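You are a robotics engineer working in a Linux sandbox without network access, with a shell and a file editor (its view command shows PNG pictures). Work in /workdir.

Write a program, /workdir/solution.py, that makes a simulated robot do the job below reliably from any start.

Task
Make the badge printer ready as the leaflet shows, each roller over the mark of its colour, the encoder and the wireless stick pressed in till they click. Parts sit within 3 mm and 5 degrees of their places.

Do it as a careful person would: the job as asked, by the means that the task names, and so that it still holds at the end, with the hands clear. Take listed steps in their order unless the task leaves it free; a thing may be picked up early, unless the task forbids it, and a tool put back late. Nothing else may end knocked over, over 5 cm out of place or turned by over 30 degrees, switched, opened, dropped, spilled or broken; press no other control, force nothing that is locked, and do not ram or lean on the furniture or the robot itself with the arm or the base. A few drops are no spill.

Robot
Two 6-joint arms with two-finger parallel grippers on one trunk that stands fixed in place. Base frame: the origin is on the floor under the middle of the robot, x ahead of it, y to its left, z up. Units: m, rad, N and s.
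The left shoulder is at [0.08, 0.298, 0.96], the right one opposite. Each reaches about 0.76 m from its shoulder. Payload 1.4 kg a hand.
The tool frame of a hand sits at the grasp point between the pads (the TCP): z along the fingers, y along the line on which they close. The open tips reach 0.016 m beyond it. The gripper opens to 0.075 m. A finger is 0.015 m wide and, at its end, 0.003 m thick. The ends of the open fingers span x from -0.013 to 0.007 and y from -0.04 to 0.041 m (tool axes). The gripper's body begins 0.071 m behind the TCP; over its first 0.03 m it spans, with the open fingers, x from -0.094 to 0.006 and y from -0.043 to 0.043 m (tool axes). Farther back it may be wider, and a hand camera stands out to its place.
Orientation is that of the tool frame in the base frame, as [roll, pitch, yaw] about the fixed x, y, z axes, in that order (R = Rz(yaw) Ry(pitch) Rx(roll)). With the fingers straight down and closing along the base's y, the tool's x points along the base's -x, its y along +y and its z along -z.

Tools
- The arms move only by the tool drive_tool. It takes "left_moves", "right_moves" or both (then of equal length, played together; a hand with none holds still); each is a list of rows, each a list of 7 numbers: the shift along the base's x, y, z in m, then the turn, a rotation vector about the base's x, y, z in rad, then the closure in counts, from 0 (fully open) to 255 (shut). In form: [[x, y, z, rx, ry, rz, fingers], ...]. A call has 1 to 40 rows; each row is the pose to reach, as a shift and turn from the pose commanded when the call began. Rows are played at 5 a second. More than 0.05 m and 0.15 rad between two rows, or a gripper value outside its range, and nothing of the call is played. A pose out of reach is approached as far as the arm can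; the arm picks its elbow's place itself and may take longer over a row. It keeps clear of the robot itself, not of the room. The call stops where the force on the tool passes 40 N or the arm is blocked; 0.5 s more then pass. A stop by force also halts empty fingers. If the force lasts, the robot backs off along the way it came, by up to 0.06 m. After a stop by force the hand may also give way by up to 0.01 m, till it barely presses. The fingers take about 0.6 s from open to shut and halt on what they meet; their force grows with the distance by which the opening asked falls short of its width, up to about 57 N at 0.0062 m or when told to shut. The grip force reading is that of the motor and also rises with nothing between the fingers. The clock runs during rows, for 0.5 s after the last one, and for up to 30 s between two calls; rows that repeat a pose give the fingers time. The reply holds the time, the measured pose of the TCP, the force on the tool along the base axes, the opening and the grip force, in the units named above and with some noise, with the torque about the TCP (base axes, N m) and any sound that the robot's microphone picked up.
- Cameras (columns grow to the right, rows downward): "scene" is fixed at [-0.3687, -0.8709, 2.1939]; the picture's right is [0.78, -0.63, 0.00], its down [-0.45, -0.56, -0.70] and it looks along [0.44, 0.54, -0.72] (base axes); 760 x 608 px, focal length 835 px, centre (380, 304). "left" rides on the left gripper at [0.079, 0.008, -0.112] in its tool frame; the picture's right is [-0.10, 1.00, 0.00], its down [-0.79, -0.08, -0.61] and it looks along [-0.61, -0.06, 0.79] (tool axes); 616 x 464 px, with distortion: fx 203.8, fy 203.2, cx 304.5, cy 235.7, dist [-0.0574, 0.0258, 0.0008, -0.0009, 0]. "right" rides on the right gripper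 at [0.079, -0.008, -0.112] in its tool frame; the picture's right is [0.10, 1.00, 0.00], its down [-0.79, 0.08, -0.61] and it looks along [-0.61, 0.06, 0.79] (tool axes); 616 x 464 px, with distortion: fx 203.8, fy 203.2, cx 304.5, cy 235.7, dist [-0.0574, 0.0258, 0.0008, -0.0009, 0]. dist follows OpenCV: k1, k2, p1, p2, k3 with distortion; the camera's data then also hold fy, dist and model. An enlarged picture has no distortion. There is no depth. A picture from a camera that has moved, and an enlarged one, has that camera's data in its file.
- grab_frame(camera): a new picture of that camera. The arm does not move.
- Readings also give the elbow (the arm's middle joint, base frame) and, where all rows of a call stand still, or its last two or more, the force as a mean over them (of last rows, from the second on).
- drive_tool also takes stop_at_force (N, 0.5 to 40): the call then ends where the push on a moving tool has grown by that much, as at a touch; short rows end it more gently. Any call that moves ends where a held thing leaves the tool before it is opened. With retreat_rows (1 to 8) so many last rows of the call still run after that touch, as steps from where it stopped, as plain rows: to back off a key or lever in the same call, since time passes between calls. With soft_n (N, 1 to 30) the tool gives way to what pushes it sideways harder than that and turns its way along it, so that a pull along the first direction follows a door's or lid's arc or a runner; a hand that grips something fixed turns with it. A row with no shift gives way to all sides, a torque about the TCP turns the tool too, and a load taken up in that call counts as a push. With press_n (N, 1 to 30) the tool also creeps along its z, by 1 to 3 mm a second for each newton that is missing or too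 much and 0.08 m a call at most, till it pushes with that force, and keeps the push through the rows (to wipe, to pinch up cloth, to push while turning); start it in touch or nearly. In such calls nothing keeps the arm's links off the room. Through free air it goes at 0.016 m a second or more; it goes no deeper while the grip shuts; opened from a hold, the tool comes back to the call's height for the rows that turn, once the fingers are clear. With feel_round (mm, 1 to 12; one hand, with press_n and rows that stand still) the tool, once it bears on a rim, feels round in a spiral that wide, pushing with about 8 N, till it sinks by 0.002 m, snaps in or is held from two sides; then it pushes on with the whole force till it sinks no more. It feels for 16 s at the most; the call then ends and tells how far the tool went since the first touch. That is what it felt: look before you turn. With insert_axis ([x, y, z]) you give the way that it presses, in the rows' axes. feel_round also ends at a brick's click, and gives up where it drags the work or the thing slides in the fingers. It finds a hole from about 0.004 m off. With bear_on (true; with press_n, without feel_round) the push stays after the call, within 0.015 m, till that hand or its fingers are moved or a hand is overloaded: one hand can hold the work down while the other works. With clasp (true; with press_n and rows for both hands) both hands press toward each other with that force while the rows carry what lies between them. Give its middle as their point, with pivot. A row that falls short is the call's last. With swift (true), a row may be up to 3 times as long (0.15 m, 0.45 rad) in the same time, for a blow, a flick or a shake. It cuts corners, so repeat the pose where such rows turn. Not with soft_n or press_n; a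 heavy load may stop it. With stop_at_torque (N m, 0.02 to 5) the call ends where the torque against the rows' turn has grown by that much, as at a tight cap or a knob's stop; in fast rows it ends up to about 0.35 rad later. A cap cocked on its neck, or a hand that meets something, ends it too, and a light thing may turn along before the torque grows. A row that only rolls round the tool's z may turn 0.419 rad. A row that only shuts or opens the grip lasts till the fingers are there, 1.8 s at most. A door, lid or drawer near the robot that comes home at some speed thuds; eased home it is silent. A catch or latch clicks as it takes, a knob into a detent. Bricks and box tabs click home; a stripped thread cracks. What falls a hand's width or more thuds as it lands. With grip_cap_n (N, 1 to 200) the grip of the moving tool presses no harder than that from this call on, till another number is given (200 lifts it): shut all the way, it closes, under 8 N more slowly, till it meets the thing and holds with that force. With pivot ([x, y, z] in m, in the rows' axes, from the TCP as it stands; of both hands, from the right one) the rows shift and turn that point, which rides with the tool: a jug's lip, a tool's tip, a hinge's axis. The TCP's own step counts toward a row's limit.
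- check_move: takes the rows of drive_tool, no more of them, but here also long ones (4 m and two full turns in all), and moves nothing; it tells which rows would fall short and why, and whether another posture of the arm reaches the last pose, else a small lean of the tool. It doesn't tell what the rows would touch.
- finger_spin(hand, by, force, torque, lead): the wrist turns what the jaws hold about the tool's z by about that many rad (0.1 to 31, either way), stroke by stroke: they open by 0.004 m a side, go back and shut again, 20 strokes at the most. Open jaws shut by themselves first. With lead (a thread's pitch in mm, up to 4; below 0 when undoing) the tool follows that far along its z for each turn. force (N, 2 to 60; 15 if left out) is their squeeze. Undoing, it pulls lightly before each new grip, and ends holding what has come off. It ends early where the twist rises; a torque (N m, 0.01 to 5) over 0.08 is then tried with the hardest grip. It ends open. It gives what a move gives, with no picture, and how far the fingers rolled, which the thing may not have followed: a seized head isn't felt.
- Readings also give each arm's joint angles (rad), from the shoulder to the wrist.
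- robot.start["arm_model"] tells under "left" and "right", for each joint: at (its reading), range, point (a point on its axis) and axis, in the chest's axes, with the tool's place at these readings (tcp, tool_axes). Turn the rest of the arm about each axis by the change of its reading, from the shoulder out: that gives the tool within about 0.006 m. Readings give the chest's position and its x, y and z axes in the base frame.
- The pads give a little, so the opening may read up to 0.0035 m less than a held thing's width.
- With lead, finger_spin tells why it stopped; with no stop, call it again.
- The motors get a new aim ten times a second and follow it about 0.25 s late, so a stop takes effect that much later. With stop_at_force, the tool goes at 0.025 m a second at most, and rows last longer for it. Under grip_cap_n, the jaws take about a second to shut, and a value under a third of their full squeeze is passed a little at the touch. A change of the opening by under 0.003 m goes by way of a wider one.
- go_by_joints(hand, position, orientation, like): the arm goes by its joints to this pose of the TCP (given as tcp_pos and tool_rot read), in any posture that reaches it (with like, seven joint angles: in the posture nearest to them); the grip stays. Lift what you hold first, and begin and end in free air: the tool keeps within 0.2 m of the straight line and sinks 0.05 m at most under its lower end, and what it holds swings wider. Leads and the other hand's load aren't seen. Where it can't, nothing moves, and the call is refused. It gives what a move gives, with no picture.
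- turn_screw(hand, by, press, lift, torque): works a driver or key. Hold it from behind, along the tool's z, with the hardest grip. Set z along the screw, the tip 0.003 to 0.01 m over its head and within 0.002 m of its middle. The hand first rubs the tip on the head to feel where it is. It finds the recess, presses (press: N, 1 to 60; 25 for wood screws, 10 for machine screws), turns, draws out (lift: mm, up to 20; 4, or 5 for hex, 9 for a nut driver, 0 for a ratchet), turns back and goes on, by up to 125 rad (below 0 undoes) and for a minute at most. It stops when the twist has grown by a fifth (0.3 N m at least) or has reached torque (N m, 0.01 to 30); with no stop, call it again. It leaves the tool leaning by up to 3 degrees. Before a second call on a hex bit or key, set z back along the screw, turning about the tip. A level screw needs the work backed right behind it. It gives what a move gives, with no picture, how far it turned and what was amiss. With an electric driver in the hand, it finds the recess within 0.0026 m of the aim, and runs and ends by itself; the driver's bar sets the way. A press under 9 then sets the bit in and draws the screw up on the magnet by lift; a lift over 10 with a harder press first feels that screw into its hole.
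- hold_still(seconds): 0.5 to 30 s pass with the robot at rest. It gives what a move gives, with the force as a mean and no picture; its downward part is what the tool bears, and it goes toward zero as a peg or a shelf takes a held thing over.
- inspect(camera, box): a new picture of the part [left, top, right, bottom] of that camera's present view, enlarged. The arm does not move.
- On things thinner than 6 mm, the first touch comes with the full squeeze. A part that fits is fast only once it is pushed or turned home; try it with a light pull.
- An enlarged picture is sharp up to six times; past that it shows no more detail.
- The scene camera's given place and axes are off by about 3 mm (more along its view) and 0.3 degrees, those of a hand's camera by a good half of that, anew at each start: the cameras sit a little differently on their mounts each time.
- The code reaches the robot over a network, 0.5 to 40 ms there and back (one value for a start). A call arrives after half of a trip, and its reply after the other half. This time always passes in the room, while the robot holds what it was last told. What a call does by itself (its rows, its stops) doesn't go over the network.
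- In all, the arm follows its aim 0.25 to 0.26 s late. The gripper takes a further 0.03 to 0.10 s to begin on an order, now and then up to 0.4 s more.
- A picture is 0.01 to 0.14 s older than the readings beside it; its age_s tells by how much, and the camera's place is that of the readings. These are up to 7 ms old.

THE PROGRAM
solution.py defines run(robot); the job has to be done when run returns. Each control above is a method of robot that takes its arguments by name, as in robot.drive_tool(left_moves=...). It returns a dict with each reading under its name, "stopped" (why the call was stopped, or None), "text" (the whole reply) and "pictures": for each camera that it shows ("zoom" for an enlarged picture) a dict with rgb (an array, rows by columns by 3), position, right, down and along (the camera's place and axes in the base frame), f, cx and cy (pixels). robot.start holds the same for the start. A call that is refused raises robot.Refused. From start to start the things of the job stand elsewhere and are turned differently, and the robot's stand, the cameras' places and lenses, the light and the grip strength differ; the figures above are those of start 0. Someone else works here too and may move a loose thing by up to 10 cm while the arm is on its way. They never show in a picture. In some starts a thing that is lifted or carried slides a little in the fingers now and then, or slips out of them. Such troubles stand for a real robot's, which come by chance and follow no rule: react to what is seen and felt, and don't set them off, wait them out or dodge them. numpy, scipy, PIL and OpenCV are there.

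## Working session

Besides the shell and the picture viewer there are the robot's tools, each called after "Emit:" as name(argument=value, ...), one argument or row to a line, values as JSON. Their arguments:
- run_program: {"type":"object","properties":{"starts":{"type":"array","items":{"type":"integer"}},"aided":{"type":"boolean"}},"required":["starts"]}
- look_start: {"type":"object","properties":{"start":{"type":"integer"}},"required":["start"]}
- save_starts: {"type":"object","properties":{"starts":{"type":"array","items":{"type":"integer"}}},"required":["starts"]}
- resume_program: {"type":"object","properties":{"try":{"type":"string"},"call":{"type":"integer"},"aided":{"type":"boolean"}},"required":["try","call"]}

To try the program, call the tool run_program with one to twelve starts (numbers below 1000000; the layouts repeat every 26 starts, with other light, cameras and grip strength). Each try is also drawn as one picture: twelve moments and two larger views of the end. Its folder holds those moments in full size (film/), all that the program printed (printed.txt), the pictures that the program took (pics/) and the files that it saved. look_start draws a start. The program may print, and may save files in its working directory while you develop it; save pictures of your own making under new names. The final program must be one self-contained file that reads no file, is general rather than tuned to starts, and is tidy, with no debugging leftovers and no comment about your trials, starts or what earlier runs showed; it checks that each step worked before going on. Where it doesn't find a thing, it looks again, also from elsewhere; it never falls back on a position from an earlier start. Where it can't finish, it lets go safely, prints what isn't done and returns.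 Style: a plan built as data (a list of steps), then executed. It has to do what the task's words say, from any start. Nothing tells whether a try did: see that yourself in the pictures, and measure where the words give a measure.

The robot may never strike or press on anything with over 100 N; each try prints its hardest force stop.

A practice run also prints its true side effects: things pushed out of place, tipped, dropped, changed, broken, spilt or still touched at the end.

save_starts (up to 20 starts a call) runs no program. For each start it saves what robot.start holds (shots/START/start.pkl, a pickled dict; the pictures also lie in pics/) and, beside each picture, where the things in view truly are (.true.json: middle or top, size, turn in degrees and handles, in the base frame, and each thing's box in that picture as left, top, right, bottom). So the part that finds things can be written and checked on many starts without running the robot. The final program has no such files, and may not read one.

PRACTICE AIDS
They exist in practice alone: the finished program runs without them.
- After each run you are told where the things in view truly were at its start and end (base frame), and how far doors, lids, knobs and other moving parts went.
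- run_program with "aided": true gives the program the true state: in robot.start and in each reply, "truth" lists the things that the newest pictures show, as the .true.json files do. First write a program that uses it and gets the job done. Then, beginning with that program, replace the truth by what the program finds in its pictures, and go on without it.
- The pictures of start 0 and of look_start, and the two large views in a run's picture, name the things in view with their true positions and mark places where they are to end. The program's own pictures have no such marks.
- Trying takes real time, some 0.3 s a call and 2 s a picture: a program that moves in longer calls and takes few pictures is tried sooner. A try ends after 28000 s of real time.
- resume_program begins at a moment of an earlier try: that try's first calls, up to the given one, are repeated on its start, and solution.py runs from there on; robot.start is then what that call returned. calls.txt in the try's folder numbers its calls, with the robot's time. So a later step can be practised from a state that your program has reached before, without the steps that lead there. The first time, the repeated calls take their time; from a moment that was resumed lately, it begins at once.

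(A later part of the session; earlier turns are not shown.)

```bash
cd /workdir/dev; cat src/a_geom.py src/b_arm.py src/d_things.py
```

```text
from contextlib import suppress
from copy import copy
from functools import lru_cache
from heapq import heappop, heappush
from itertools import islice, product, takewhile

import cv2
import numpy as np
from numpy.linalg import inv, norm

MM = 1e-3
DEG = np.pi / 180
UP = np.array([0.0, 0.0, 1.0])
TABLE = 0.74


# ---------------------------------------------------------------- rigid motions

def turn(vector):
    """Rotation matrix of a rotation vector."""
    return cv2.Rodrigues(np.asarray(vector, float))[0]


def unturn(rotation):
    """Rotation vector of a rotation matrix."""
    m = rotation[:3, :3]
    axis = 0.5 * np.array([m[2, 1] - m[1, 2], m[0, 2] - m[2, 0], m[1, 0] - m[0, 1]])
    sine, cosine = norm(axis), 0.5 * (np.trace(m) - 1)
    if cosine < -0.99:
        return cv2.Rodrigues(np.ascontiguousarray(m))[0].ravel()
    return axis * (np.arctan2(sine, cosine) / sine if sine > 1e-12 else 1.0)


def frame(place=(0, 0, 0), rotation=None):
    pose = np.eye(4)
    pose[:3, 3] = place
    if rotation is not None:
        pose[:3, :3] = rotation
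    return pose


def flat(x, y, z, yaw=0.0):
    """Pose of something that stands level."""
    return frame((x, y, z), turn((0, 0, yaw)))


def nudge(step):
    """Pose of a six-vector: a shift, then a rotation vector."""
    return frame(step[:3], turn(step[3:]))


def offset(a, b):
    """The six-vector that leads from pose a to pose b, in the axes of a."""
    d = inv(a) @ b
    return np.r_[d[:3, 3], unturn(d)]


def adjoint(pose):
    """Carries six-vectors from the axes of a pose to those of its parent."""
    r, (x, y, z) = pose[:3, :3], pose[:3, 3]
    a = np.zeros((6, 6))
    a[:3, :3] = a[3:, 3:] = r
    a[:3, 3:] = np.array([[0, -z, y], [z, 0, -x], [-y, x, 0]]) @ r
    return a


def carry(pose, points):
    return np.asarray(points) @ pose[:3, :3].T + pose[:3, 3]


def carry_each(poses, points):
    return points @ poses[..., :3, :3].swapaxes(-1, -2) + poses[..., None, :3, 3]


def shifted(pose, shift):
    return frame(pose[:3, 3] + shift, pose[:3, :3])


def heading(pose):
    return np.arctan2(pose[1, 0], pose[0, 0])


def unit(v):
    return v / np.maximum(norm(v, axis=-1, keepdims=True), 1e-12)


def spread(mm, degrees):
    """Covariance of a six-vector from standard deviations."""
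    return np.diag(np.r_[np.ones(3) * mm * MM, np.ones(3) * degrees * DEG] ** 2)


# ---------------------------------------------------------------- shapes

# Colours relative to the table top; None where the colour is not known.
PAINTS = {
    "table": (1.0, 1.0, 1.0), "deck": (0.34, 0.34, 0.37), "black": (0.2, 0.2, 0.21),
    "grey": (0.62, 0.64, 0.7), "slate": (0.38, 0.42, 0.48), "beige": (1.2, 1.18, 1.13),
    "white": (1.3, 1.3, 1.3), "teal": (0.24, 0.8, 0.85), "red": (1.08, 0.3, 0.27),
    "blue": (0.3, 0.68, 1.28), "yellow": (1.35, 1.12, 0.3), "gold": (1.0, 0.78, 0.25),
    "orange": (1.3, 0.65, 0.15), "wood": (0.98, 0.72, 0.48), "purple": (0.8, 0.27, 0.65),
    "cyan": (0.2, 0.85, 1.15), "pink": (1.0, 0.2, 0.55), "olive": (0.62, 0.7, 0.56),
    "steel": None,
}
PAINT_NAMES = list(PAINTS)
PAINT_RGB = np.array([c or (np.nan,) * 3 for c in PAINTS.values()])


class Solid:
    """A convex outline (mm) drawn out along one of the axes; it may taper to a second outline."""

    def __init__(self, outline, axis, span, paint, fillet=0.0, smooth=False, taper=None):
        count = len(outline)
        across = [k for k in range(3) if k != axis]
        low, high = np.zeros((2, count, 3))
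        low[:, across], high[:, across] = outline, outline if taper is None else taper
        low[:, axis], high[:, axis] = min(span), max(span)
        low, high = low * MM, high * MM
        walls = unit(np.cross(np.roll(low, -1, 0) - low, high - low))
        walls *= np.sign(np.sum(walls * (low - low.mean(0)), 1))[:, None]
        cap = np.tile(np.eye(3)[axis], (count, 1))
        self.corners = np.r_[low, high]
        self.normals = np.r_[walls, -cap[:1], cap[:1]]
        self.levels = np.sum(self.normals * np.r_[low, low[:1], high[:1]], 1)
        self.paint, self.fillet = PAINT_NAMES.index(paint), fillet * MM
        none = np.zeros((count, 1))
        self.edges = np.r_[np.c_[low, high, walls, np.roll(walls, 1, 0), none + smooth],
                           np.c_[low, np.roll(low, -1, 0), walls, -cap, none],
                           np.c_[high, np.roll(high, -1, 0), walls, cap, none]]

    def moved(self, pose):
        solid, r, e = copy(self), pose[:3, :3].T, self.edges
        solid.corners, solid.normals = carry(pose, self.corners), self.normals @ r
        solid.levels = self.levels + solid.normals @ pose[:3, 3]
        solid.edges = np.c_[carry(pose, e[:, :3]), carry(pose, e[:, 3:6]), e[:, 6:9] @ r, e[:, 9:12] @ r, e[:, 12:]]
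        return solid


def span(extent):
    return (-extent, extent) if np.isscalar(extent) else extent


def box(x, y, z, paint, **more):
    """A box; each extent is a half width or a pair of bounds."""
    (x0, x1), (y0, y1) = span(x), span(y)
    return Solid([(x0, y0), (x1, y0), (x1, y1), (x0, y1)], 2, span(z), paint, **more)


def rod(axis, centre, radius, extent, paint, sides=20):
    angles = (np.arange(sides) + 0.5) * 2 * np.pi / sides
    outline = np.c_[np.cos(angles), np.sin(angles)] * radius * 1.006 + centre
    return Solid(outline, axis, span(extent), paint, smooth=True)


def both(extent):
    return [extent, (-extent[1], -extent[0])]


def lip(inner, width, z, bevel, side, centre=0.0):
    """Outline of a wall that is bevelled on its inner side."""
    points = [(inner, z[0]), (inner + width, z[0]), (inner + width, z[1]),
              (inner + bevel[0], z[1]), (inner, z[1] - bevel[1])]
    return [(centre + side * u, v) for u, v in points]


def rim(x, y, half_x, half_y, width, z, bevel, paint):
    """Four bevelled walls round an opening."""
    along_x = (x - half_x - width, x + half_x + width)
    along_y = (y - half_y - width, y + half_y + width)
    return ([Solid(lip(half_x, width, z, bevel, s, x), 1, along_y, paint) for s in (1, -1)]
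            + [Solid(lip(half_y, width, z, bevel, s, y), 0, along_x, paint) for s in (1, -1)])


class Shape:
    """A rigid union of convex solids."""

    def __init__(self, solids):
        self.solids = solids
        self.normals = np.concatenate([s.normals for s in solids]).astype(np.float32)
        self.levels = np.concatenate([s.levels for s in solids]).astype(np.float32)
        sizes = [len(s.levels) for s in solids]
        self.first = np.cumsum([0] + sizes[:-1])
        self.owner = np.repeat(np.arange(len(solids)), sizes)
        self.paints = np.array([s.paint for s in solids])
        self.corners = np.concatenate([s.corners for s in solids])
        self.low, self.high = self.corners.min(0), self.corners.max(0)
        self.middle = (self.low + self.high) / 2
        self.radius = norm(self.high - self.low) / 2
        pieces = []
        for solid in solids:
            for edge in solid.edges:
                a, b = edge[:3], edge[3:6]
                length = norm(b - a)
                if length < 0.4 * MM + 2 * solid.fillet:
                    continue
                trim = solid.fillet / length
                cuts = np.linspace(trim, 1 - trim, int(length / 0.02) + 2)[:, None]
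                ends = a + cuts * (b - a)
                pieces += [np.r_[p, q, edge[6:], solid.fillet] for p, q in zip(ends, ends[1:])]
        self.edges = np.array(pieces)

    def cast(self, eye, rays):
        """Distance, face normal and paint where unit rays from the eye first meet the shape."""
        distance = np.full(len(rays), np.inf)
        normal, paint = np.zeros((len(rays), 3)), np.zeros(len(rays), int)
        towards = self.middle - eye
        near = np.flatnonzero(towards @ towards - (rays @ towards) ** 2 < self.radius ** 2)
        if len(near):
            slope = self.normals @ rays[near].T.astype(np.float32)
            slope[np.abs(slope) < 1e-9] = 1e-9
            reach = (self.levels - self.normals @ eye).astype(np.float32)[:, None] / slope
            entries = np.where(slope < 0, reach, -np.inf)
            enter = np.maximum.reduceat(entries, self.first)
            leave = np.minimum.reduceat(np.where(slope > 0, reach, np.inf), self.first)
            enter[(enter > leave) | (enter < 0)] = np.inf
            solid, nearest = enter.argmin(0), enter.min(0)
            face = np.where(self.owner[:, None] == solid, entries, -np.inf).argmax(0)
            distance[near], normal[near], paint[near] = nearest, self.normals[face], self.paints[solid]
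        return distance, normal, paint

    def gap(self, points):
        """Lower bound of the distance of points from the shape; negative inside."""
        heights = self.normals @ points.T.astype(np.float32) - self.levels[:, None]
        return np.maximum.reduceat(heights, self.first).min(0)

    def skin(self, point, reach):
        """Points on the surface round a point."""
        found = []
        for solid in self.solids:
            low, high = solid.corners.min(0), solid.corners.max(0)
            marks = [np.linspace(a, b, int((b - a) / 0.002) + 2) for a, b in zip(low, high)]
            points = np.stack(np.meshgrid(*marks), -1).reshape(-1, 3)
            found.append(points[norm(points - point, axis=1) < reach])
        points = np.concatenate(found)
        return points[np.abs(self.gap(points)) < 0.1 * MM].astype(np.float32)


def cast(scene, eye, rays):
    """Like Shape.cast for a list of (shape, pose); a ray that meets nothing shows the table."""
    distance = np.full(len(rays), np.inf)
    normal, paint = np.tile(UP, (len(rays), 1)), np.zeros(len(rays), int)
    for shape, pose in scene:
        r = pose[:3, :3]
        d, n, p = shape.cast((eye - pose[:3, 3]) @ r, rays @ r)
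        nearer = d < distance
        distance[nearer], normal[nearer], paint[nearer] = d[nearer], n[nearer] @ r.T, p[nearer]
    return distance, normal, paint


def room(points, radii, wanted, obstacles):
    """For each set of balls, the least share of its wanted room that a ball has (at most 1)."""
    share = np.minimum((points[..., 2] - TABLE - radii) / wanted, 1.0)
    radii, wanted = np.broadcast_to(radii, share.shape), np.broadcast_to(wanted, share.shape)
    low, high = points.reshape(-1, 3).min(0), points.reshape(-1, 3).max(0)
    for shape, pose in obstacles:
        middle = carry(pose, shape.middle)
        if norm(middle - np.clip(middle, low, high)) < shape.radius + 0.08:
            local = carry(inv(pose), points)
            near = np.all(np.abs(local - shape.middle) < (shape.high - shape.low) / 2 + (radii + wanted)[..., None], -1)
            if near.any():
                share[near] = np.minimum(share[near], (shape.gap(local[near]) - radii[near]) / wanted[near])
    return share.min(-1)


# ---------------------------------------------------------------- the arms

SIDES = {"left": 1, "right": -1}
SHOULDER = np.array([0.06, 0.3, 0.96])
SHOULDER_OFFSET, UPPER_ARM, FOREARM, WRIST = 0.02, 0.264, 0.2523, 0.074
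TOOL_OFFSET = np.array([0.044, 0.0, 0.1664])
# Joint angles are counted from the arm that stands straight up, about these axes.
JOINT_AXES = (2, 1, 1, 1, 0, 2)
JOINT_LOW = np.array([-2.58, -1.536, 0.0, -1.295, -1.536, -2.059])
JOINT_HIGH = np.array([2.58, 2.059, 2.814, 1.776, 1.536, 2.059])
FULL_GAP = 0.075
PAD = np.array([0.5, 0.0, 10.5]) * MM


def spin(axis, angles):
    """Poses turned by some angles about one of the axes."""
    i, j = (axis + 1) % 3, (axis + 2) % 3
    poses = np.tile(np.eye(4), np.shape(angles) + (1, 1))
    poses[..., i, i] = poses[..., j, j] = np.cos(angles)
    poses[..., j, i], poses[..., i, j] = np.sin(angles), -np.sin(angles)
    return poses


def links(side, joints):
    """The frames behind each of the six joints, and that of the tool."""
    steps = (SHOULDER * (1, side, 1), (SHOULDER_OFFSET, 0, 0), (0, 0, UPPER_ARM),
             (0, 0, FOREARM), (0, 0, WRIST), (0, 0, 0))
    pose, frames = np.eye(4), []
    for k, (step, axis) in enumerate(zip(steps, JOINT_AXES)):
        pose = pose @ frame(step) @ spin(axis, joints[..., k])
        frames.append(pose)
    return frames + [pose @ frame(TOOL_OFFSET)]


def twists(frames):
    """The six-vectors by which the joints move the hand, in the axes of the room."""
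    return np.array([adjoint(pose)[:, 3 + axis] for pose, axis in zip(frames, JOINT_AXES)]).T


def postures(side, poses):
    """Joint angles for tool poses; out of reach, the elbow is straight."""
    r, place = poses[..., :3, :3], poses[..., :3, 3]
    wrist = place - r @ TOOL_OFFSET - SHOULDER * (1, side, 1)
    swing = np.arctan2(wrist[..., 1], wrist[..., 0])
    outward = np.stack([np.cos(swing), np.sin(swing), 0 * swing], -1)
    across = np.cross(UP, outward)
    lean = np.sum(r[..., 2] * across, -1)
    link = unit(r[..., 2] - lean[..., None] * across)
    hub = wrist - WRIST * link
    out, height = np.sum(hub * outward, -1) - SHOULDER_OFFSET, hub[..., 2]
    cosine = (out ** 2 + height ** 2 - UPPER_ARM ** 2 - FOREARM ** 2) / (2 * UPPER_ARM * FOREARM)
    bend = np.arccos(np.clip(cosine, -1, 1))
    lift = np.arctan2(out, height) - np.arctan2(FOREARM * np.sin(bend), UPPER_ARM + FOREARM * np.cos(bend))
    pitch = np.arctan2(np.sum(link * outward, -1), link[..., 2]) % (2 * np.pi)
    x0 = np.cross(across, link)
    roll = np.arctan2(np.sum(r[..., 0] * np.cross(r[..., 2], x0), -1), np.sum(r[..., 0] * x0, -1))
    return np.stack([swing, lift, bend, pitch - lift - bend, -np.arcsin(np.clip(lean, -1, 1)), roll], -1)


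def strain(joints):
    """The cost of postures near a joint's end or at full stretch; infinite where too near."""
    room = np.minimum(joints - JOINT_LOW, JOINT_HIGH - joints) / DEG
    least, easy = np.array([5, 5, 18, 5, 5, 5]), np.array([15, 15, 48, 15, 15, 15])
    cost = np.clip((easy - room) / (easy - least), 0, None) ** 2 @ (1, 1, 4, 1, 1, 1)
    return np.where(np.all(room > least, -1), cost, np.inf)


def hand_rotation(yaw, tilt, roll=0.0):
    """The tool's axes, with the fingers leaning toward yaw by tilt; unless it is rolled, the camera looks that way."""
    return turn((0, 0, yaw)) @ turn((0, -tilt, 0)) @ np.diag([-1.0, 1.0, -1.0]) @ turn((0, 0, roll))


def from_angles(angles):
    roll, pitch, yaw = angles
    return turn((0, 0, yaw)) @ turn((0, pitch, 0)) @ turn((roll, 0, 0))


def to_angles(r):
    return [float(np.arctan2(r[2, 1], r[2, 2])), float(-np.arcsin(np.clip(r[2, 0], -1, 1))),
            float(np.arctan2(r[1, 0], r[0, 0]))]


# Cuts through a shut finger, from the root to the tip: z, the bounds in x, the bounds in y (mm).
FINGER = np.array([(-62, -94, 6, 4, 25), (-51, -56, 5.6, 4, 25.2), (-10.5, -29.4, 6.5, 0.9, 7.3), (16, -5.1, 6, 0, 2.9)])
HAND_BODY = Shape([box((-96, 8), 62, (-88, -50), "black"), rod(2, (-44, 0), 30, (-200, -88), "black", 8)])


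@lru_cache(maxsize=None)
def fingers(gap_mm):
    """The outer parts of both fingers at an opening."""
    def cut(row, side):
        _, x0, x1, y0, y1 = row
        return [(x, side * (y + gap_mm / 2)) for x, y in ((x0, y0), (x1, y0), (x1, y1), (x0, y1))]
    shape = Shape([Solid(cut(a, side), 2, (a[0], b[0]), "black", taper=cut(b, side))
                   for a, b in zip(FINGER[1:], FINGER[2:]) for side in (1, -1)])
    heights = shape.edges[:, [2, 5]]
    shape.edges = shape.edges[(np.ptp(heights, axis=1) > 0.1 * MM) | (heights[:, 0] > 0.015)]
    return shape


@lru_cache(maxsize=None)
def hand_balls(gap_mm):
    """Balls that outline the hand: place in the tool's axes, radius, and the room each should have."""
    balls = []
    for z in (16, 12, 8, 3, -3, -10.5, -19, -28, -39, -51, -57):
        x0, x1, *faces = (np.interp(z, FINGER[:, 0], FINGER[:, k]) for k in range(1, 5))
        for x in np.linspace(x0, x1, 3 + (z < 5) + (z < -15)):
            balls += [(x, side * (y + gap_mm / 2), z, 0, 2.5 + 0.05 * (16 - z)) for y in faces for side in (1, -1)]
    half = max(43, 25 + gap_mm / 2)
    balls += [(x, y, z, 0, 8) for x in np.linspace(-96, 8, 5) for y in np.linspace(-half, half, 5) for z in (-62, -88)]
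    balls += [(x, 0, -121, 7, 8) for x in (10, 35, 60)] + [(86, y, -121, 16, 9) for y in (-9, 9)]
    balls += [(-44, 0, -105, 32, 10), (-44, 0, -135, 32, 10), (-44, 0, -166, 42, 12)]
    return np.array(balls) * MM


# ---------------------------------------------------------------- the things of the job
# All measures in mm. The printer's x points away from its front, its y to the catcher's end.
# A part has the printer's axes when it is in place; its origin is the middle of its bottom.

DECK = 62
HOPPER_Y, CATCHER_Y, ROLLER_Y, SOCKET_X = -131, 130, 26, -48


def tray(half_x, half_y, height, wall, floor, paint):
    return ([box(half_x, half_y, (0, floor), paint)]
            + [box(x, half_y, (0, height), paint) for x in both((half_x - wall, half_x))]
            + [box(half_x, y, (0, height), paint) for y in both((half_y - wall, half_y))])


def bearings(half_y, notch_y, foot, floor, top, paint):
    """Two walls, each with two bevelled notches for the rollers' axles."""
    a, b, bevel = notch_y - 3.5, notch_y + 3.5, top - 4.1
    middle = [(-a, foot), (a, foot), (a, bevel), (a - 2.9, top), (2.9 - a, top), (-a, bevel)]
    end = np.array([(b, foot), (half_y, foot), (half_y, top), (b + 2.9, top), (b, bevel)])
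    return [solid for x in both((30.5, 37.1)) for solid in
            [Solid(outline, 0, x, paint) for outline in (middle, end, end * (-1, 1))]
            + [box(x, y, (foot, floor), paint) for y in both((a, b))]]


def printer_solids():
    solids = [box(66, 188, (5.6, 56.7), "beige", fillet=6), box(62, 184, (56.7, DECK), "deck", fillet=1.5)]
    solids += [box(26, y, (DECK, DECK + 0.2), paint) for y, paint in zip(both((20, 32)), ("red", "blue"))]
    solids += rim(0, 0, 43.7, 73.6, 2.7, (DECK, DECK + 6.1), (1.5, 3), "black")
    solids += rim(0, 0, 15.3, 9.3, 2.1, (DECK, DECK + 7), (1.2, 2), "grey")
    solids += rim(0, HOPPER_Y, 30.5, 47, 3.2, (DECK, DECK + 9), (2, 4), "grey")
    solids += rim(0, CATCHER_Y, 30.5, 48.5, 3.1, (DECK, DECK + 7), (2, 4), "teal")
    solids += rim(SOCKET_X, CATCHER_Y, 2.6, 6.4, 3, (DECK, DECK + 9), (1, 1), "steel")
    solids += bearings(46, ROLLER_Y, DECK, DECK + 10, DECK + 23, "grey")
    lips = (DECK, DECK + 38)
    for side, y in zip((1, -1), both((56, 68.7))):
        solids += [box(29.4, y, (DECK, DECK + 27), "grey"), Solid(lip(65.4, 3.3, lips, (2.2, 5), side), 0, span(32.7), "grey")]
        solids += [Solid(lip(29.4, 3.3, lips, (2.2, 5), s), 1, y, "grey") for s in (1, -1)]
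    solids += [box((-66.2, -66), (-60, 140), (16.8, 46.3), "black"), box((-66.35, -66), (-24, 29), (22.5, 41), "olive")]
    return solids + [box((-66.2, -66), (-93.9 - 9 * k, -90.1 - 9 * k), (19.7, 43.7), "black") for k in range(8)]


def roller_solids(radius, paint):
    return [rod(0, (0, 0), radius, 28, paint), rod(0, (0, 0), 3, 38, "steel", 8)]


def cassette_solids():
    ribbon = [((-9.5, 9.5), "cyan")] + [(y, "yellow") for y in both((9.5, 28.5))] + [(y, "pink") for y in both((28.5, 36))]
    return (tray(29, 65, 28, 2.5, 1.5, "black") + [box(25.2, y, (1.5, 2), paint) for y, paint in ribbon]
            + [rod(0, (y, 15), 12, 26.5, "purple") for y in (48, -48)])


def hopper_solids():
    return ([box(30, 46.4, (0, 3), "slate")] + [box(30, y, (0, 52), "slate") for y in both((44.4, 46.4))]
            + [box(x, y, (0, 52), "slate") for x in both((28, 30)) for y in both((15.3, 46.4))])


def holds(axis, width, xs, ys, zs, cost=0.0, slews=(), banks=()):
    """Places where the pads may meet a part, closing along its x (0) or y (1); the first cost least.

    At need the pads may be off its faces by some degrees, about the upright (slew) or the level (bank)."""
    skews = list(product(*([0] + [side * angle for angle in angles for side in (1, -1)] for angles in (slews, banks))))[1:]
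    return [(np.array([x, y, z]) * MM, axis, width * MM, cost + 0.15 * ((xs.index(x) + 1) // 2 + (ys.index(y) + 1) // 2 + zs.index(z)), skews)
            for x in xs for y in ys for z in zs]


def face(half_x, half_y, z, *paints, y=0):
    """A level rectangle by which a thing can be spotted."""
    return np.array([0, y, z]) * MM, np.array([half_x, half_y]) * MM, paints


class Thing:
    """Something in the room, the parts that it holds and, once it has been seen, its pose and that sighting's merit."""

    def __init__(self, name, solids, faces, load=()):
        self.name, self.shape, self.faces = name, Shape(solids), faces
        self.block = Shape([box(*zip(self.shape.low / MM, self.shape.high / MM), "table")])
        self.outline = self.block.edges[:, :3]
        self.load = {part: frame(np.array(place) * MM) for part, place in load}
        self.pose, self.merit = None, 0.0

    def loaded(self):
        """The shape and the faces of the thing together with what it holds."""
        places = {part: place if part.pose is None else inv(self.pose) @ part.pose for part, place in self.load.items()}
        solids = [solid.moved(place) for part, place in places.items() for solid in part.shape.solids]
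        faces = [(carry(place, centre), *rest) for part, place in places.items() for centre, *rest in part.faces]
        return Shape(self.shape.solids + solids) if solids else self.shape, self.faces + faces

    def correct(self, step):
        if self.pose is not None:
            self.pose = self.pose @ nudge(step)


class Part(Thing):
    """A thing to be fitted to another, and its weight (N).

    It meets its guides at some height over its seat, which catch it from some distance,
    it may be let go at some heights, it may take some force to click, and it may be stood on end."""

    def __init__(self, name, solids, top, weight, base, place, guide, catch, grips, drops=(0, 3), click=0, stances=(0,)):
        super().__init__(name, solids, [top])
        self.weight, self.base, self.place = weight, base, frame(np.array(place) * MM)
        self.guide, self.catch, self.drops = guide * MM, catch * MM, np.array(drops) * MM
        self.holds, self.click, self.stances = grips, click, spin(0, np.radians(stances))
        self.misses, self.shoved = 0, False

    def seat(self):
        return self.base.pose @ self.place


def make_parts(printer):
    knob, wall = dict(slews=(10, 20, 30, 40), banks=(10,)), dict(cost=0.5, slews=(10, 20, 30), banks=(10, 20, 30))
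    hopper = Part("hopper", hopper_solids(), face(30, 46.4, 52, "slate"), 0.8, printer, (0, HOPPER_Y, DECK), 9, 2.2,
                  holds(0, 60, (0,), (31, -31), (38,), cost=0.3)
                  + holds(1, 2, (0, 15, -15), (45.4, -45.4), (40,), cost=0.5)
                  + holds(1, 31.1, (27, -27), (30.85, -30.85), (40,), cost=1.5, slews=(10, 20)))
    return [
        Part("feed roller", roller_solids(11, "red"), face(28, 11, 0, "red"),
             0.3, printer, (0, ROLLER_Y, DECK + 13), 13, 2.4, holds(1, 22, (0, 8, -8), (0,), (2, 3.5))),
        Part("cleaning roller", roller_solids(8, "blue"), face(28, 8, 0, "blue"),
             0.2, printer, (0, -ROLLER_Y, DECK + 13), 13, 2.4, holds(1, 16, (0, 8, -8), (0,), (1.5, 3))),
        Part("encoder", [box(15, 9, (0, 20), "yellow")], face(15, 9, 20, "yellow"), 0.1, printer, (0, 0, DECK), 7, 1.3,
             holds(1, 18, (0,), (0,), (17, 19), **knob) + holds(0, 30, (0,), (0,), (17, 19), **knob), click=10),
        Part("ribbon cassette", cassette_solids(), face(29, 65, 28, "purple", "yellow", "cyan"),
             0.8, printer, (0, 0, DECK + 27), 11, 2.2,
             holds(0, 58, (0,), (0, 20, -20, 38, -38), (17,))
             + holds(1, 29, (0, 12, -12), (50.5, -50.5), (17,), cost=1.0)),
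        Part("hood", [box(43, 73, (0, 62), "teal"), box(7, 28, (59, 80), "black", fillet=3)], face(43, 73, 62, "teal"),
             1.6, printer, (0, 0, DECK), 38, 2.2,
             holds(1, 56, (0,), (0,), (72,)) + holds(0, 14, (0,), (0, 12, -12, 20, -20), (72,), **knob)),
        hopper,
        Part("card stack", [box(27, 43, (0, 20), "white")], face(27, 43, 20, "white"), 1.2, hopper, (0, 0, 3), 49, 1.1,
             holds(0, 54, (0,), (0, 8, -8, 18, -18, 30, -30), (15.5, 18), slews=(9, 18), banks=(10,)),
             drops=(24, 30, 36, 42), stances=(0, 90, -90)),
        Part("card weight", [box(26, 41, (0, 8), "gold"), box(5, 14, (6, 20), "gold", fillet=1.5)], face(26, 41, 8, "gold"),
             2.9, hopper, (0, 0, 23), 29, 1.8,
             holds(1, 28, (0,), (0,), (17.5,), **knob) + holds(0, 10, (0,), (0,), (17.5,), **knob), drops=(0, 6, 12)),
        Part("hopper lid", [box(27.5, 43.9, (0, 6), "teal"), box(30, 46.4, (6, 8.5), "teal"),
                            box(5, 18, (6.5, 23), "black", fillet=2)], face(30, 46.4, 8.5, "teal"),
             0.5, hopper, (0, 0, 46), 6, 1.1, holds(1, 36, (0,), (0,), (18,), **knob) + holds(0, 10, (0,), (0,), (18,), **knob)),
        Part("catcher", tray(30, 48, 28, 2.6, 2.5, "beige"), face(30, 48, 28, "beige"),
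             0.4, printer, (0, CATCHER_Y, DECK), 7, 2.2,
             holds(0, 60, (0,), (0, 18, -18, 34, -34), (19,))
             + holds(1, 2.6, (0, 15, -15), (46.7, -46.7), (19, 25), **wall)
             + holds(0, 2.6, (28.7, -28.7), (0, 18, -18, 32, -32), (19, 25), **wall)),
        Part("wireless stick", [box(4.5, 9, (9, 38), "orange", fillet=1), box(2.25, 6, (0, 9), "steel")],
             face(4.5, 9, 38, "orange"), 0.1, printer, (SOCKET_X, CATCHER_Y, DECK), 9, 1.3,
             holds(1, 18, (0,), (0,), (28, 33)) + holds(0, 9, (0,), (0,), (28, 33)), click=17),
    ]


def make_holders(parts):
    return [
        Thing("roller rest", [box(42, 46, (0, 4), "wood")] + bearings(44, 24, 4, 14, 24, "wood"), [face(42, 46, 4, "wood")],
              [(parts["feed roller"], (0, -24, 17)), (parts["cleaning roller"], (0, 24, 17))]),
        Thing("stick stand", [box(16.5, 14.3, (0, 10), "wood")] + rim(0, 0, 2.6, 6.4, 5.1, (10, 18.5), (2, 2), "wood"),
              [face(16.5, 14.3, 10, "wood")], [(parts["wireless stick"], (0, 0, 10))]),
    ]


def make_printer():
    return Thing("printer", printer_solids(), [face(26, 6, DECK, "red", y=ROLLER_Y), face(26, 6, DECK, "blue", y=-ROLLER_Y)])


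def make_leaflet():
    return Thing("leaflet", [Solid([(-96, 0), (-92, 0), (60, 263), (56, 265)], 1, span(210), "white")], [])
```

```bash
cd /workdir/dev; cat src/c_vision.py; cat src/g_find.py
```

```text
# ---------------------------------------------------------------- fitting shapes to pictures

def tint(colours):
    """The hue and saturation of colours, whatever their brightness."""
    logs = np.log(colours + np.float32(6))
    return logs - logs.mean(-1, keepdims=True)


PAINT_TINTS = np.nan_to_num(tint(PAINT_RGB * 110))


def likeness(tints, paints, lenience=1.0):
    """How well tints suit paints, from 0 to 1; gloss and shade may weaken a tint."""
    wanted = PAINT_TINTS[paints]
    size = norm(wanted, axis=-1)
    share = np.clip(np.sum(tints * wanted, -1) / (size ** 2 + 1e-6), 0.5, 1.25)
    return 1 / (1 + (norm(tints - share[..., None] * wanted, axis=-1) / (0.26 + 0.1 * size) / lenience) ** 4)


def table_tint(rgb):
    """The commonest tint in the brighter half of a picture."""
    colours = cv2.blur(rgb, (5, 5))[::6, ::6].reshape(-1, 3).astype(np.float32)
    tints = tint(colours[colours.sum(1) >= np.median(colours.sum(1))])
    best = np.median(tints, 0)
    for width in (0.1, 0.05, 0.03):
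        best = np.average(tints, 0, np.exp(-0.5 * np.sum((tints - best) ** 2, 1) / width ** 2) + 1e-9)
    return best


class View:
    """A picture without distortion, the pose of its camera, and the tint that grey has in it."""

    def __init__(self, picture, pose=None, grey=None):
        self.rgb = picture["rgb"]
        self.grey = table_tint(self.rgb) if grey is None else grey
        self.f = picture["f"]
        self.centre = np.array([picture["cx"], picture["cy"]]) - 0.5
        self.size = np.array(self.rgb.shape[1::-1])
        self.pose = camera_pose(picture) if pose is None else pose
        self.soft = cv2.GaussianBlur(self.rgb.astype(np.float32), (0, 0), 0.6)

    def project(self, points):
        """Pixels and depths of points."""
        local = (points - self.pose[:3, 3]) @ self.pose[:3, :3]
        depth = local[..., 2]
        return self.f * local[..., :2] / np.maximum(depth, 1e-4)[..., None] + self.centre, depth

    def rays(self, pixels):
        return unit(np.c_[(pixels - self.centre) / self.f, np.ones(len(pixels))]) @ self.pose[:3, :3].T

    def holds(self, pixels, margin=0):
        return np.all((pixels > margin) & (pixels < self.size - 1 - margin), -1)

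    def sample(self, pixels):
        grid = pixels.reshape(len(pixels), -1, 2).astype(np.float32)
        colours = cv2.remap(self.soft, grid, None, cv2.INTER_LINEAR, borderMode=cv2.BORDER_REPLICATE)
        return colours.reshape(pixels.shape[:-1] + (3,))


def camera_pose(picture):
    u, _, v = np.linalg.svd(np.array([picture["right"], picture["down"], picture["along"]]).T)
    return frame(picture["position"], u @ v)


class Strokes:
    """The short pieces of a shape's edges that a view should show."""

    def __init__(self, view, shape, pose, others=(), length=14.0, most=700):
        self.view = view
        eye = view.pose[:3, 3]
        e = shape.edges
        a, b = carry(pose, e[:, :3]), carry(pose, e[:, 3:6])
        n1, n2 = e[:, 6:9] @ pose[:3, :3].T, e[:, 9:12] @ pose[:3, :3].T
        facing1, facing2 = np.sum(n1 * (eye - a), 1) > 0, np.sum(n2 * (eye - a), 1) > 0
        contour = facing1 != facing2
        (pa, da), (pb, db) = view.project(a), view.project(b)
        keep = contour | (facing1 & facing2 & (e[:, 12] == 0) & (e[:, 13] < 0.7 * MM))
        keep &= (np.minimum(da, db) > 0.02) & (view.holds(pa) | view.holds(pb))
        keep &= norm(pb - pa, axis=1) > 1.5
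        keep = np.flatnonzero(keep)
        pixels = norm(pb - pa, axis=1)[keep]
        length = max(length, pixels.sum() / (2 * most))
        counts = np.maximum(np.round(pixels / length), 1).astype(int)
        index = np.repeat(keep, counts)
        parts = np.repeat(counts, counts)
        share = (np.arange(len(index)) - np.repeat(np.cumsum(counts) - counts, counts) + 0.5) / parts
        points = a[index] + share[:, None] * (b - a)[index]
        tangent = unit((pb - pa)[index])
        normal = np.c_[-tangent[:, 1], tangent[:, 0]]
        at = view.project(points)[0]
        rays = view.rays(np.r_[at, at + 0.4 * normal, at - 0.4 * normal])
        distance, face, paint = (x.reshape((3, len(at)) + x.shape[1:])
                                 for x in cast([(shape, pose), *others], eye, rays))
        own = norm(points - eye, axis=1)
        slack = 0.3 * MM + 4 * own / view.f
        seam = (paint[1] == paint[2]) & (np.sum(face[1] * face[2], 1) > 0.93)
        seam &= np.abs(np.minimum(distance[1], 9) - np.minimum(distance[2], 9)) < slack
        shown = (distance[0] > own - 0.3 * MM) & ~seam & view.holds(at, 3)

        sides = n1[index] + n2[index]
        outward = unit(np.cross((b - a)[index], points - eye))
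        outward *= np.sign(np.sum(outward * sides, 1))[:, None]
        rounding = np.where(contour[index, None], outward - sides, unit(sides) - sides)
        points = points + rounding * (e[index, 13] * (e[index, 12] == 0))[:, None]
        shade = 0.55 + 0.45 * np.clip(face[..., 2], 0, 1)
        colour = PAINT_RGB[paint] * shade[..., None]
        step = np.nan_to_num((colour[1] - colour[2]) / (colour[1] + colour[2]).mean(1, keepdims=True))

        self.points, self.tangent, self.normal = points[shown], tangent[shown], normal[shown]
        self.step = step[shown]
        self.paints, self.known = paint[1:, shown], np.isfinite(distance[1:, shown])
        self.length = (norm(pb - pa, axis=1)[index] / parts)[shown]
        self.weight = np.clip(self.length / length, 0.2, 1.0)
        self.at, depth = view.project(self.points)
        # How each stroke moves in the picture for a nudge of the shape in its own axes.
        rows = np.zeros((len(depth), 2, 3))
        rows[:, 0, 0] = rows[:, 1, 1] = view.f
        rows[:, :, 2] = view.centre - self.at
        rows = rows / depth[:, None, None] @ view.pose[:3, :3].T @ pose[:3, :3]
        local = carry(inv(pose), self.points)
        self.flow = np.concatenate([rows, np.cross(local[:, None], rows)], 2)
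        self.slopes = np.einsum("nk,nkj->nj", self.normal, self.flow)

    def edges(self, reach, keep=5):
        """Offsets and strengths (0 to 1) of the best edges across each stroke."""
        if not len(self.at):
            return np.zeros((2, 0, keep))
        across = np.arange(-reach - 2, reach + 3)
        along = np.linspace(-0.42, 0.42, 7) * self.length[:, None]
        grid = (self.at[:, None, None] + across[None, :, None, None] * self.normal[:, None, None]
                + along[:, None, :, None] * self.tangent[:, None, None])
        profile = self.view.sample(grid).mean(2)
        change = profile[:, 2:] - profile[:, :-2]
        size = norm(change, axis=2) + 1e-6
        left, middle, right = size[:, :-2], size[:, 1:-1], size[:, 2:]
        peak = (middle > left) & (middle >= right)
        place = across[2:-2] + 0.5 * (left - right) / np.minimum(left - 2 * middle + right, -1e-6)
        contrast = middle / (profile[:, 2:-2].mean(2) + 25)
        agreement = np.einsum("nkc,nc->nk", change[:, 1:-1], unit(self.step)) / middle
        trust = np.clip(norm(self.step, axis=1) / 0.5, 0, 0.92)[:, None]
        strength = peak * contrast ** 2 / (contrast ** 2 + 0.07 ** 2)
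        strength *= 1 - trust + trust * np.clip((agreement - 0.1) / 0.65, 0, 1)
        tints = np.pad(tint(profile) - self.view.grey, ((0, 0), (1, 1), (0, 0)), "edge")
        for side, paints, known in zip((tints[:, 6:], tints[:, :-6]), self.paints, self.known):
            strength[known] *= 0.15 + 0.85 * likeness(side[known], paints[known, None])
        best = np.argsort(-strength, 1)[:, :keep]
        return np.take_along_axis(np.where(peak, place, 0), best, 1), np.take_along_axis(strength, best, 1)


class Fit:
    """A fitted pose, what the pictures tell about it, and the share of edges that were seen."""

    def __init__(self, pose, information=None, quality=0.0, count=0.0):
        self.pose, self.quality, self.count = pose, quality, count
        self.information = np.zeros((6, 6)) if information is None else information
        self.merit = quality * count / (count + 3)


def settle(steps, slopes, weight, places, strengths, mean, precision, widths):
    """Improves several guesses of a nudge at once, pulling strokes onto the nearest edges."""
    for width in widths:
        miss = places - (steps @ slopes.T)[:, :, None]
        likely = strengths * np.exp(-0.5 * (miss / width) ** 2)
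        total = likely.sum(2) + 0.12
        pull = weight / total / max(width, 0.8) ** 2
        share = likely.sum(2) * pull
        information = np.einsum("hn,ni,nj->hij", share, slopes, slopes, optimize=True)
        push = ((likely * places).sum(2) * pull) @ slopes + 4 * precision @ mean
        steps = np.linalg.solve(information + 4 * precision, push[..., None])[..., 0]
    away = steps - mean
    score = np.log(total / 0.12) @ weight - 2 * np.einsum("hi,ij,hj->h", away, precision, away)
    return steps, score, information, np.minimum(likely.sum(2), 1)


def align(views, shape, prior, covariance, others=(), start=None, rounds=3, guesses=1500):
    """Fits a shape to the edges in some views, from a prior pose with its covariance."""
    random = np.random.default_rng(0)
    covariance = covariance + spread(0.01, 0.002)
    precision = inv(covariance)
    root = np.linalg.cholesky(covariance)
    fit = Fit(prior if start is None else start)
    for left in range(rounds - 1, -1, -1):
        strokes = [Strokes(view, shape, fit.pose, others) for view in views]
        slopes = np.concatenate([s.slopes for s in strokes])
        weight = np.concatenate([s.weight for s in strokes])
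        if len(slopes) < 6:
            return Fit(fit.pose)
        scale = (0.12, 0.4, 1.0)[min(left, 2)]
        scatter = scale * np.percentile(norm(slopes @ root, axis=1), 75)
        reach = int(np.clip(3 * scatter + 3, 4, 45))
        places, strengths = np.concatenate([s.edges(reach, 4 + reach // 8) for s in strokes], 1)
        steps = np.zeros((1, 6))
        width = np.clip(scatter / 3, 1.2, 5.0)
        if left and scatter > 1.0:
            bins = np.arange(-reach, reach + 1)
            table = (strengths[:, None] * np.exp(-0.5 * ((places[:, None] - bins[:, None]) / width) ** 2)).max(2)
            tried = random.normal(size=(guesses, 6)) @ root.T * scale
            cells = np.clip(np.round(tried @ slopes.T).astype(int) + reach, 0, 2 * reach)
            order = np.argsort(-table[np.arange(len(slopes)), cells] @ weight)
            steps = np.r_[steps, tried[order[:15]]]
        widths = np.r_[np.geomspace(width, 0.8, 6), 0.8]
        steps, score, information, seen = settle(
            steps, slopes, weight, places, strengths, offset(fit.pose, prior), precision, widths)
        best = score.argmax()
        fit = Fit(fit.pose @ nudge(steps[best]), information[best] / 4,
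                  seen[best] @ weight / weight.sum(), seen[best] @ weight)
    return fit


def align_widely(views, shape, prior, covariance, others):
    """Like align, for a doubt so wide that it takes several starts."""
    starts = np.random.default_rng(0).multivariate_normal(np.zeros(6), covariance, 14)
    return max((align(views, shape, prior, covariance, others, start=prior @ nudge(start), rounds=4) for start in starts),
               key=lambda fit: fit.merit)


# ---------------------------------------------------------------- finding things

CELL, CELLS = 1.5 * MM, 440


def rectangles(view, height, half, paints, covered, count=3):
    """The likeliest poses of a level rectangle of some paints at some height, outside some shapes."""
    colours = cv2.GaussianBlur(view.soft, (0, 0), 0.9)
    tints = tint(colours) - view.grey
    like = np.max([likeness(tints, PAINT_NAMES.index(paint), 0.55) for paint in paints], 0).astype(np.float32)
    for shape, pose in covered:
        pixels, depth = view.project(carry(pose, shape.corners))
        if np.sum(depth > 0.03) > 2:
            cv2.fillConvexPoly(like, cv2.convexHull(pixels[depth > 0.03].astype(np.int32)), 0)
    like[[0, -1]] = like[:, [0, -1]] = 0
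    layers = np.dstack([np.log(colours + 6), like])
    eye, along = view.pose[:3, 3], view.rays(view.size[None] / 2)[0]
    middle = eye + along * (eye[2] - height) / max(-along[2], 0.6)
    lens = np.array([[view.f, 0, view.centre[0]], [0, view.f, view.centre[1]], [0, 0, 1]])
    grid = np.array([[CELL, 0, -CELL * CELLS / 2], [0, CELL, -CELL * CELLS / 2], [0, 0, 0], [0, 0, 1]])
    sides = np.round(np.array(half) / CELL).astype(int)
    slack, found = 3 + 2 * (sides.max() > 22), []
    for yaw in np.linspace(0, np.pi / 2, 9 + sides.max() // 5, endpoint=False):
        plane = flat(*middle[:2], height, yaw) @ grid
        top = cv2.warpPerspective(layers, lens @ (inv(view.pose) @ plane)[:3], (CELLS, CELLS),
                                  flags=cv2.INTER_LINEAR | cv2.WARP_INVERSE_MAP, borderMode=cv2.BORDER_REPLICATE)
        across, down = (cv2.transform(cv2.Sobel(top, -1, *order) ** 2, np.array([[1.0, 1, 1, 0]])) for order in ((1, 0), (0, 1)))
        upright = cv2.dilate(across / (across + 8 * down + 0.12), np.ones((1, slack)))
        level = cv2.dilate(down / (down + 8 * across + 0.12), np.ones((slack, 1)))
        for quarter, (a, b) in enumerate((sides, sides[::-1])):
            walls, floors = cv2.blur(upright, (1, 2 * b - 1)) + 0.1, cv2.blur(level, (2 * a - 1, 1)) + 0.1
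            score = np.roll(walls, a, 1) * np.roll(walls, -a, 1) * np.roll(floors, b, 0) * np.roll(floors, -b, 0)
            score = np.sqrt(score) * cv2.blur(top[..., 3], (2 * a - 1, 2 * b - 1)) ** 2
            for _ in range(count):
                _, best, _, (u, v) = cv2.minMaxLoc(score)
                cv2.circle(score, (u, v), int(min(a, b)), 0, -1)
                found.append((best, flat(*(plane @ (u, v, 1))[:3], yaw + quarter * np.pi / 2)))
    chosen = []
    for score, pose in sorted(found, key=lambda option: -option[0]):
        steps = [offset(other, pose) for _, other in chosen]
        if score > 0.08 and all(norm(step[:2]) > min(half) or abs(np.sin(step[5])) > 0.5 for step in steps):
            chosen.append((score, pose))
            if len(chosen) == count:
                break
    return chosen


def guesses(view, shape, faces, covered):
    """Poses at which a shape may stand on the table in a view, each with its promise from 0 to 1."""
    lopsided = any(centre[1] for centre, _, _ in faces)
    for centre, half, paints in faces:
        for score, pose in rectangles(view, TABLE - shape.low[2] + centre[2], half, paints, covered):
            for flip in (np.eye(4), HALF_TURN)[:1 + lopsided]:
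                yield min(score / 0.55, 1) ** 0.4, pose @ flip @ frame(-centre)


def limits(across, along, height, tilt, yaw):
    return np.array([across * MM, along * MM, height * MM, tilt * DEG, tilt * DEG, yaw * DEG])


def level_doubt(mm, degrees, pose=np.eye(4)):
    """The doubt about something that stands on the table, in the axes of its pose."""
    axes = adjoint(frame(rotation=pose[:3, :3]))
    return axes.T @ np.diag(limits(mm, mm, 0.3, 0.1, degrees) ** 2) @ axes


def clash(thing, pose, other):
    """Whether a thing at some pose would stand where another does."""
    relative = inv(other.pose) @ pose
    return any(shape.gap(carry(step, np.r_[points, points / 2] * (1, 1, 0)) * (1, 1, 0) + (0, 0, shape.middle[2])).min() < -0.004
               for shape, step, points in ((other.block, relative, thing.outline), (thing.block, inv(relative), other.outline)))


DOUBTFUL, FAIR, SURE = 0.33, 0.45, 0.55
UNSEEN, SURPRISE, VAGUE = level_doubt(40, 30), spread(3.5, 0.6), 12 * MM
# The things that are easiest to tell come first, and are then kept out of the search for the others.
SEARCH_ORDER = ["roller rest", "ribbon cassette", "hood", "stick stand", "card weight", "encoder", "feed roller",
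                "cleaning roller", "wireless stick", "hopper lid", "hopper", "card stack", "catcher"]
# Rounds of looking: for the left and the right hand x, y, z, then the angles of hand_rotation in degrees.
# The first two cover the table, the third shows what lies behind the printer.
LOOKOUTS = [
    [(0.49, 0.42, 1.05, 0, 35), (0.49, -0.14, 1.05, 0, 35)],
    [(0.36, 0.42, 1.02, 0, 14), (0.36, -0.14, 1.02, 0, 14)],
    [(0.6, 0.32, 0.99, 0, 28, 90), (0.59, -0.18, 0.99, 0, 30, -90)],
    [(0.52, 0.22, 1.0, -10, 26), (0.48, -0.36, 1.0, -10, 26)],
    [(0.47, 0.56, 1.0, 15, 26), (0.47, -0.02, 1.0, 15, 26)],
    [(0.36, 0.26, 0.98, 0, 14), (0.34, -0.34, 0.98, 0, 14)],
    [(0.33, 0.56, 0.98, 15, 14), (0.33, 0.0, 0.98, 15, 14)],
]
WHOLE, HALVES = [108, 10, 508, 310], ([50, 30, 350, 255], [266, 30, 566, 255])


class Bench:
    """The arms, the things on the table, and all that has to do with seeing them."""

    def __init__(self, robot):
        self.belief = Belief()
        self.arms = [Arm(robot, name, self.belief) for name in SIDES]
        self.printer, self.leaflet = make_printer(), make_leaflet()
        self.parts = {part.name: part for part in make_parts(self.printer)}
        self.holders = make_holders(self.parts)
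        self.stock = [self.printer, self.leaflet, *self.holders, *self.parts.values()]
        self.fitted, self.ground = self.printer.load, np.zeros((0, 2))

    def things(self, but=None):
        return [thing for thing in self.stock if thing.pose is not None and thing is not but]

    def scene(self, *but):
        return [(thing.shape, thing.pose) for thing in self.things() if thing not in but]

    def scene_for(self, part):
        """The other things as they will stand when it is a part's turn."""
        poses = {thing: thing.pose for thing in self.things()}
        for earlier in takewhile(lambda other: other is not part, self.parts.values()):
            poses[earlier] = poses[earlier.base] @ earlier.place
        return [(thing.shape, pose) for thing, pose in poses.items() if thing is not part]

    def blocks(self, but=None):
        return [(thing.shape if thing is self.leaflet else thing.block, thing.pose) for thing in self.things(but)]

    def holder_of(self, part):
        return next((holder for holder in self.holders if part in holder.load), None)

    def loose(self):
        """The things that stand on the table by themselves, in the order of the search."""
        return sorted((thing for thing in self.stock[2:] if thing not in self.fitted and not self.holder_of(thing)),
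                      key=lambda thing: SEARCH_ORDER.index(thing.name))

    def put(self, thing, pose, doubt, carrier=None):
        thing.pose = pose
        self.belief.renew(thing, doubt)
        if carrier:
            self.belief.tie(thing, carrier)

    def forget(self, thing):
        for each in (thing, *thing.load):
            each.pose, each.merit = None, 0.0

    def observe(self, arm, view, thing, widely=True):
        """Takes in what a picture from an arm's present pose tells about a thing; gives the merit of that."""
        view.pose = arm.tool @ arm.mount
        shape, others = thing.loaded()[0], self.scene(thing, *thing.load) + arm.body()
        doubt = self.belief.doubt(arm, thing.pose, thing)
        vague = np.diag(doubt)[:3].max() > VAGUE ** 2
        fit = (align_widely if vague else align)([view], shape, thing.pose, doubt, others)
        if vague and fit.merit < FAIR:
            return 0.0
        if widely and 0 < fit.quality < 0.55:
            to_thing = adjoint(inv(thing.pose) @ arm.tool)
            wider = align([view], shape, thing.pose, doubt + to_thing @ SURPRISE @ to_thing.T, others)
            if wider.quality > max(fit.quality + 0.1, 0.35) and wider.count > 6:
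                self.belief.fade(arm, 1.0, np.pad(SURPRISE, (0, 6)))
                fit = wider
        if fit.quality < 0.3 or fit.count < 6:
            return 0.0
        self.belief.learn(arm, thing, fit)
        return fit.merit

    def sightings(self, arm, view, thing):
        """The places in a view where a thing may be, each as merit, guess and fit."""
        view.pose = arm.tool @ arm.mount
        shape, faces = thing.loaded()
        sure = [(other.shape, other.pose) for other in self.things(thing)
                if (self.holder_of(other) or other).merit >= SURE and other not in thing.load]
        for promise, guess in guesses(view, shape, faces, sure + arm.body()[:1]):
            ray, rough = unit(carry(inv(guess), view.pose[:3, 3])), np.diag([0, 0, 0, 0, 0, (4 * DEG) ** -2])
            rough[:3, :3] = (np.eye(3) - np.outer(ray, ray)) / (4 * MM) ** 2
            fit = align([view], shape, guess, inv(inv(self.belief.doubt(arm, guess) + UNSEEN) + rough), sure + arm.body())
            yield promise * fit.merit, guess, fit

    def search(self, views, thing, least):
        """Takes the best sighting of a thing, if that is better than the last and than any other at its place."""
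        options = [(*sighting, arm, view) for arm, view in views for sighting in self.sightings(arm, view, thing)]
        for merit, guess, fit, arm, view in sorted(options, key=lambda option: -option[0]):
            rivals = [other for other in [self.printer] + self.loose()
                      if other is not thing and other.pose is not None and clash(thing, fit.pose, other)]
            if merit > max([least, thing.merit] + [other.merit + (other is self.printer) for other in rivals]):
                for other in rivals:
                    self.forget(other)
                self.put(thing, guess, UNSEEN)
                self.belief.learn(arm, thing, fit)
                for part, place in thing.load.items():
                    self.put(part, thing.pose @ place, level_doubt(1, 1), thing)
                thing.merit = max([merit] + [self.observe(*other, thing) for other in views if other[1] is not view])
                return

    def search_leaflet(self, views):
        """Tries the leaflet at places behind the printer."""
        for arm, view in views:
            view.pose = arm.tool @ arm.mount
        others = self.scene(self.leaflet) + [piece for arm in self.arms for piece in arm.body()]
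        fit = max((align([view for _, view in views], self.leaflet.shape, self.printer.pose @ flat(x, y, 0, yaw * DEG),
                         level_doubt(20, 4) + spread(1, 0.3), others)
                   for x, y, yaw in product((0.19, 0.24, 0.29), (-0.1, -0.05, 0, 0.05, 0.1), (-7, 7))),
                  key=lambda fit: fit.quality * fit.count)
        merit = fit.quality * fit.count / (fit.count + 15)
        if merit > self.leaflet.merit:
            self.put(self.leaflet, fit.pose, level_doubt(1, 0.1), self.printer)
            self.leaflet.merit = merit

    def study(self, views):
        """Looks in pictures from the arms' present poses for what is known, and then for all that is not sure."""
        for thing in [self.printer] + self.loose():
            if thing.pose is not None:
                thing.merit = max(thing.merit, *[self.observe(arm, view, thing) for arm, view in views])
        if self.printer.merit < SURE:
            self.search(views, self.printer, FAIR)
        if self.printer.pose is None:
            return
        self.printer.merit = 1.0
        if self.leaflet.merit < FAIR:
            self.search_leaflet(views)
        for least in (SURE, DOUBTFUL):
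            for thing in self.loose():
                if thing.merit < SURE:
                    self.search(views, thing, least)

    def look_round(self, lookouts):
        goals = {arm: frame(row[:3], hand_rotation(*np.radians(row[3:]))) for arm, row in zip(self.arms, lookouts)}
        for arm in sorted(self.arms, key=lambda arm: arm.side * (arm.tool[1, 3] - goals[arm][1, 3])):
            if arm.grey is None:
                arm.go_to(goals[arm])
                arm.grey = arm.picture(WHOLE).grey
                arm.find_fingers()
                arm.set_fingers(0)
            else:
                arm.opening = 0
                arm.travel(goals[arm], self.blocks())
        self.study([(arm, arm.picture(half)) for arm in self.arms for half in HALVES])

    def survey(self):
        """Looks from one place after another until all that is needed has been found."""
        for thing in self.loose():
            thing.merit = min(thing.merit, FAIR)
        for count, lookouts in enumerate(LOOKOUTS + LOOKOUTS[:2]):
            self.look_round(lookouts)
            needed = [self.printer] + [thing for thing in self.loose() if thing.load or thing not in self.holders]
            if count and all(thing.merit >= FAIR for thing in needed):
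                break
        missing = [thing.name for thing in needed if thing.pose is None]
        if missing:
            raise Stuck("not found: " + ", ".join(missing))
        self.ground = np.concatenate([self.ground] + [carry(thing.pose, thing.block.corners)[:, :2] for thing in self.things()])
```

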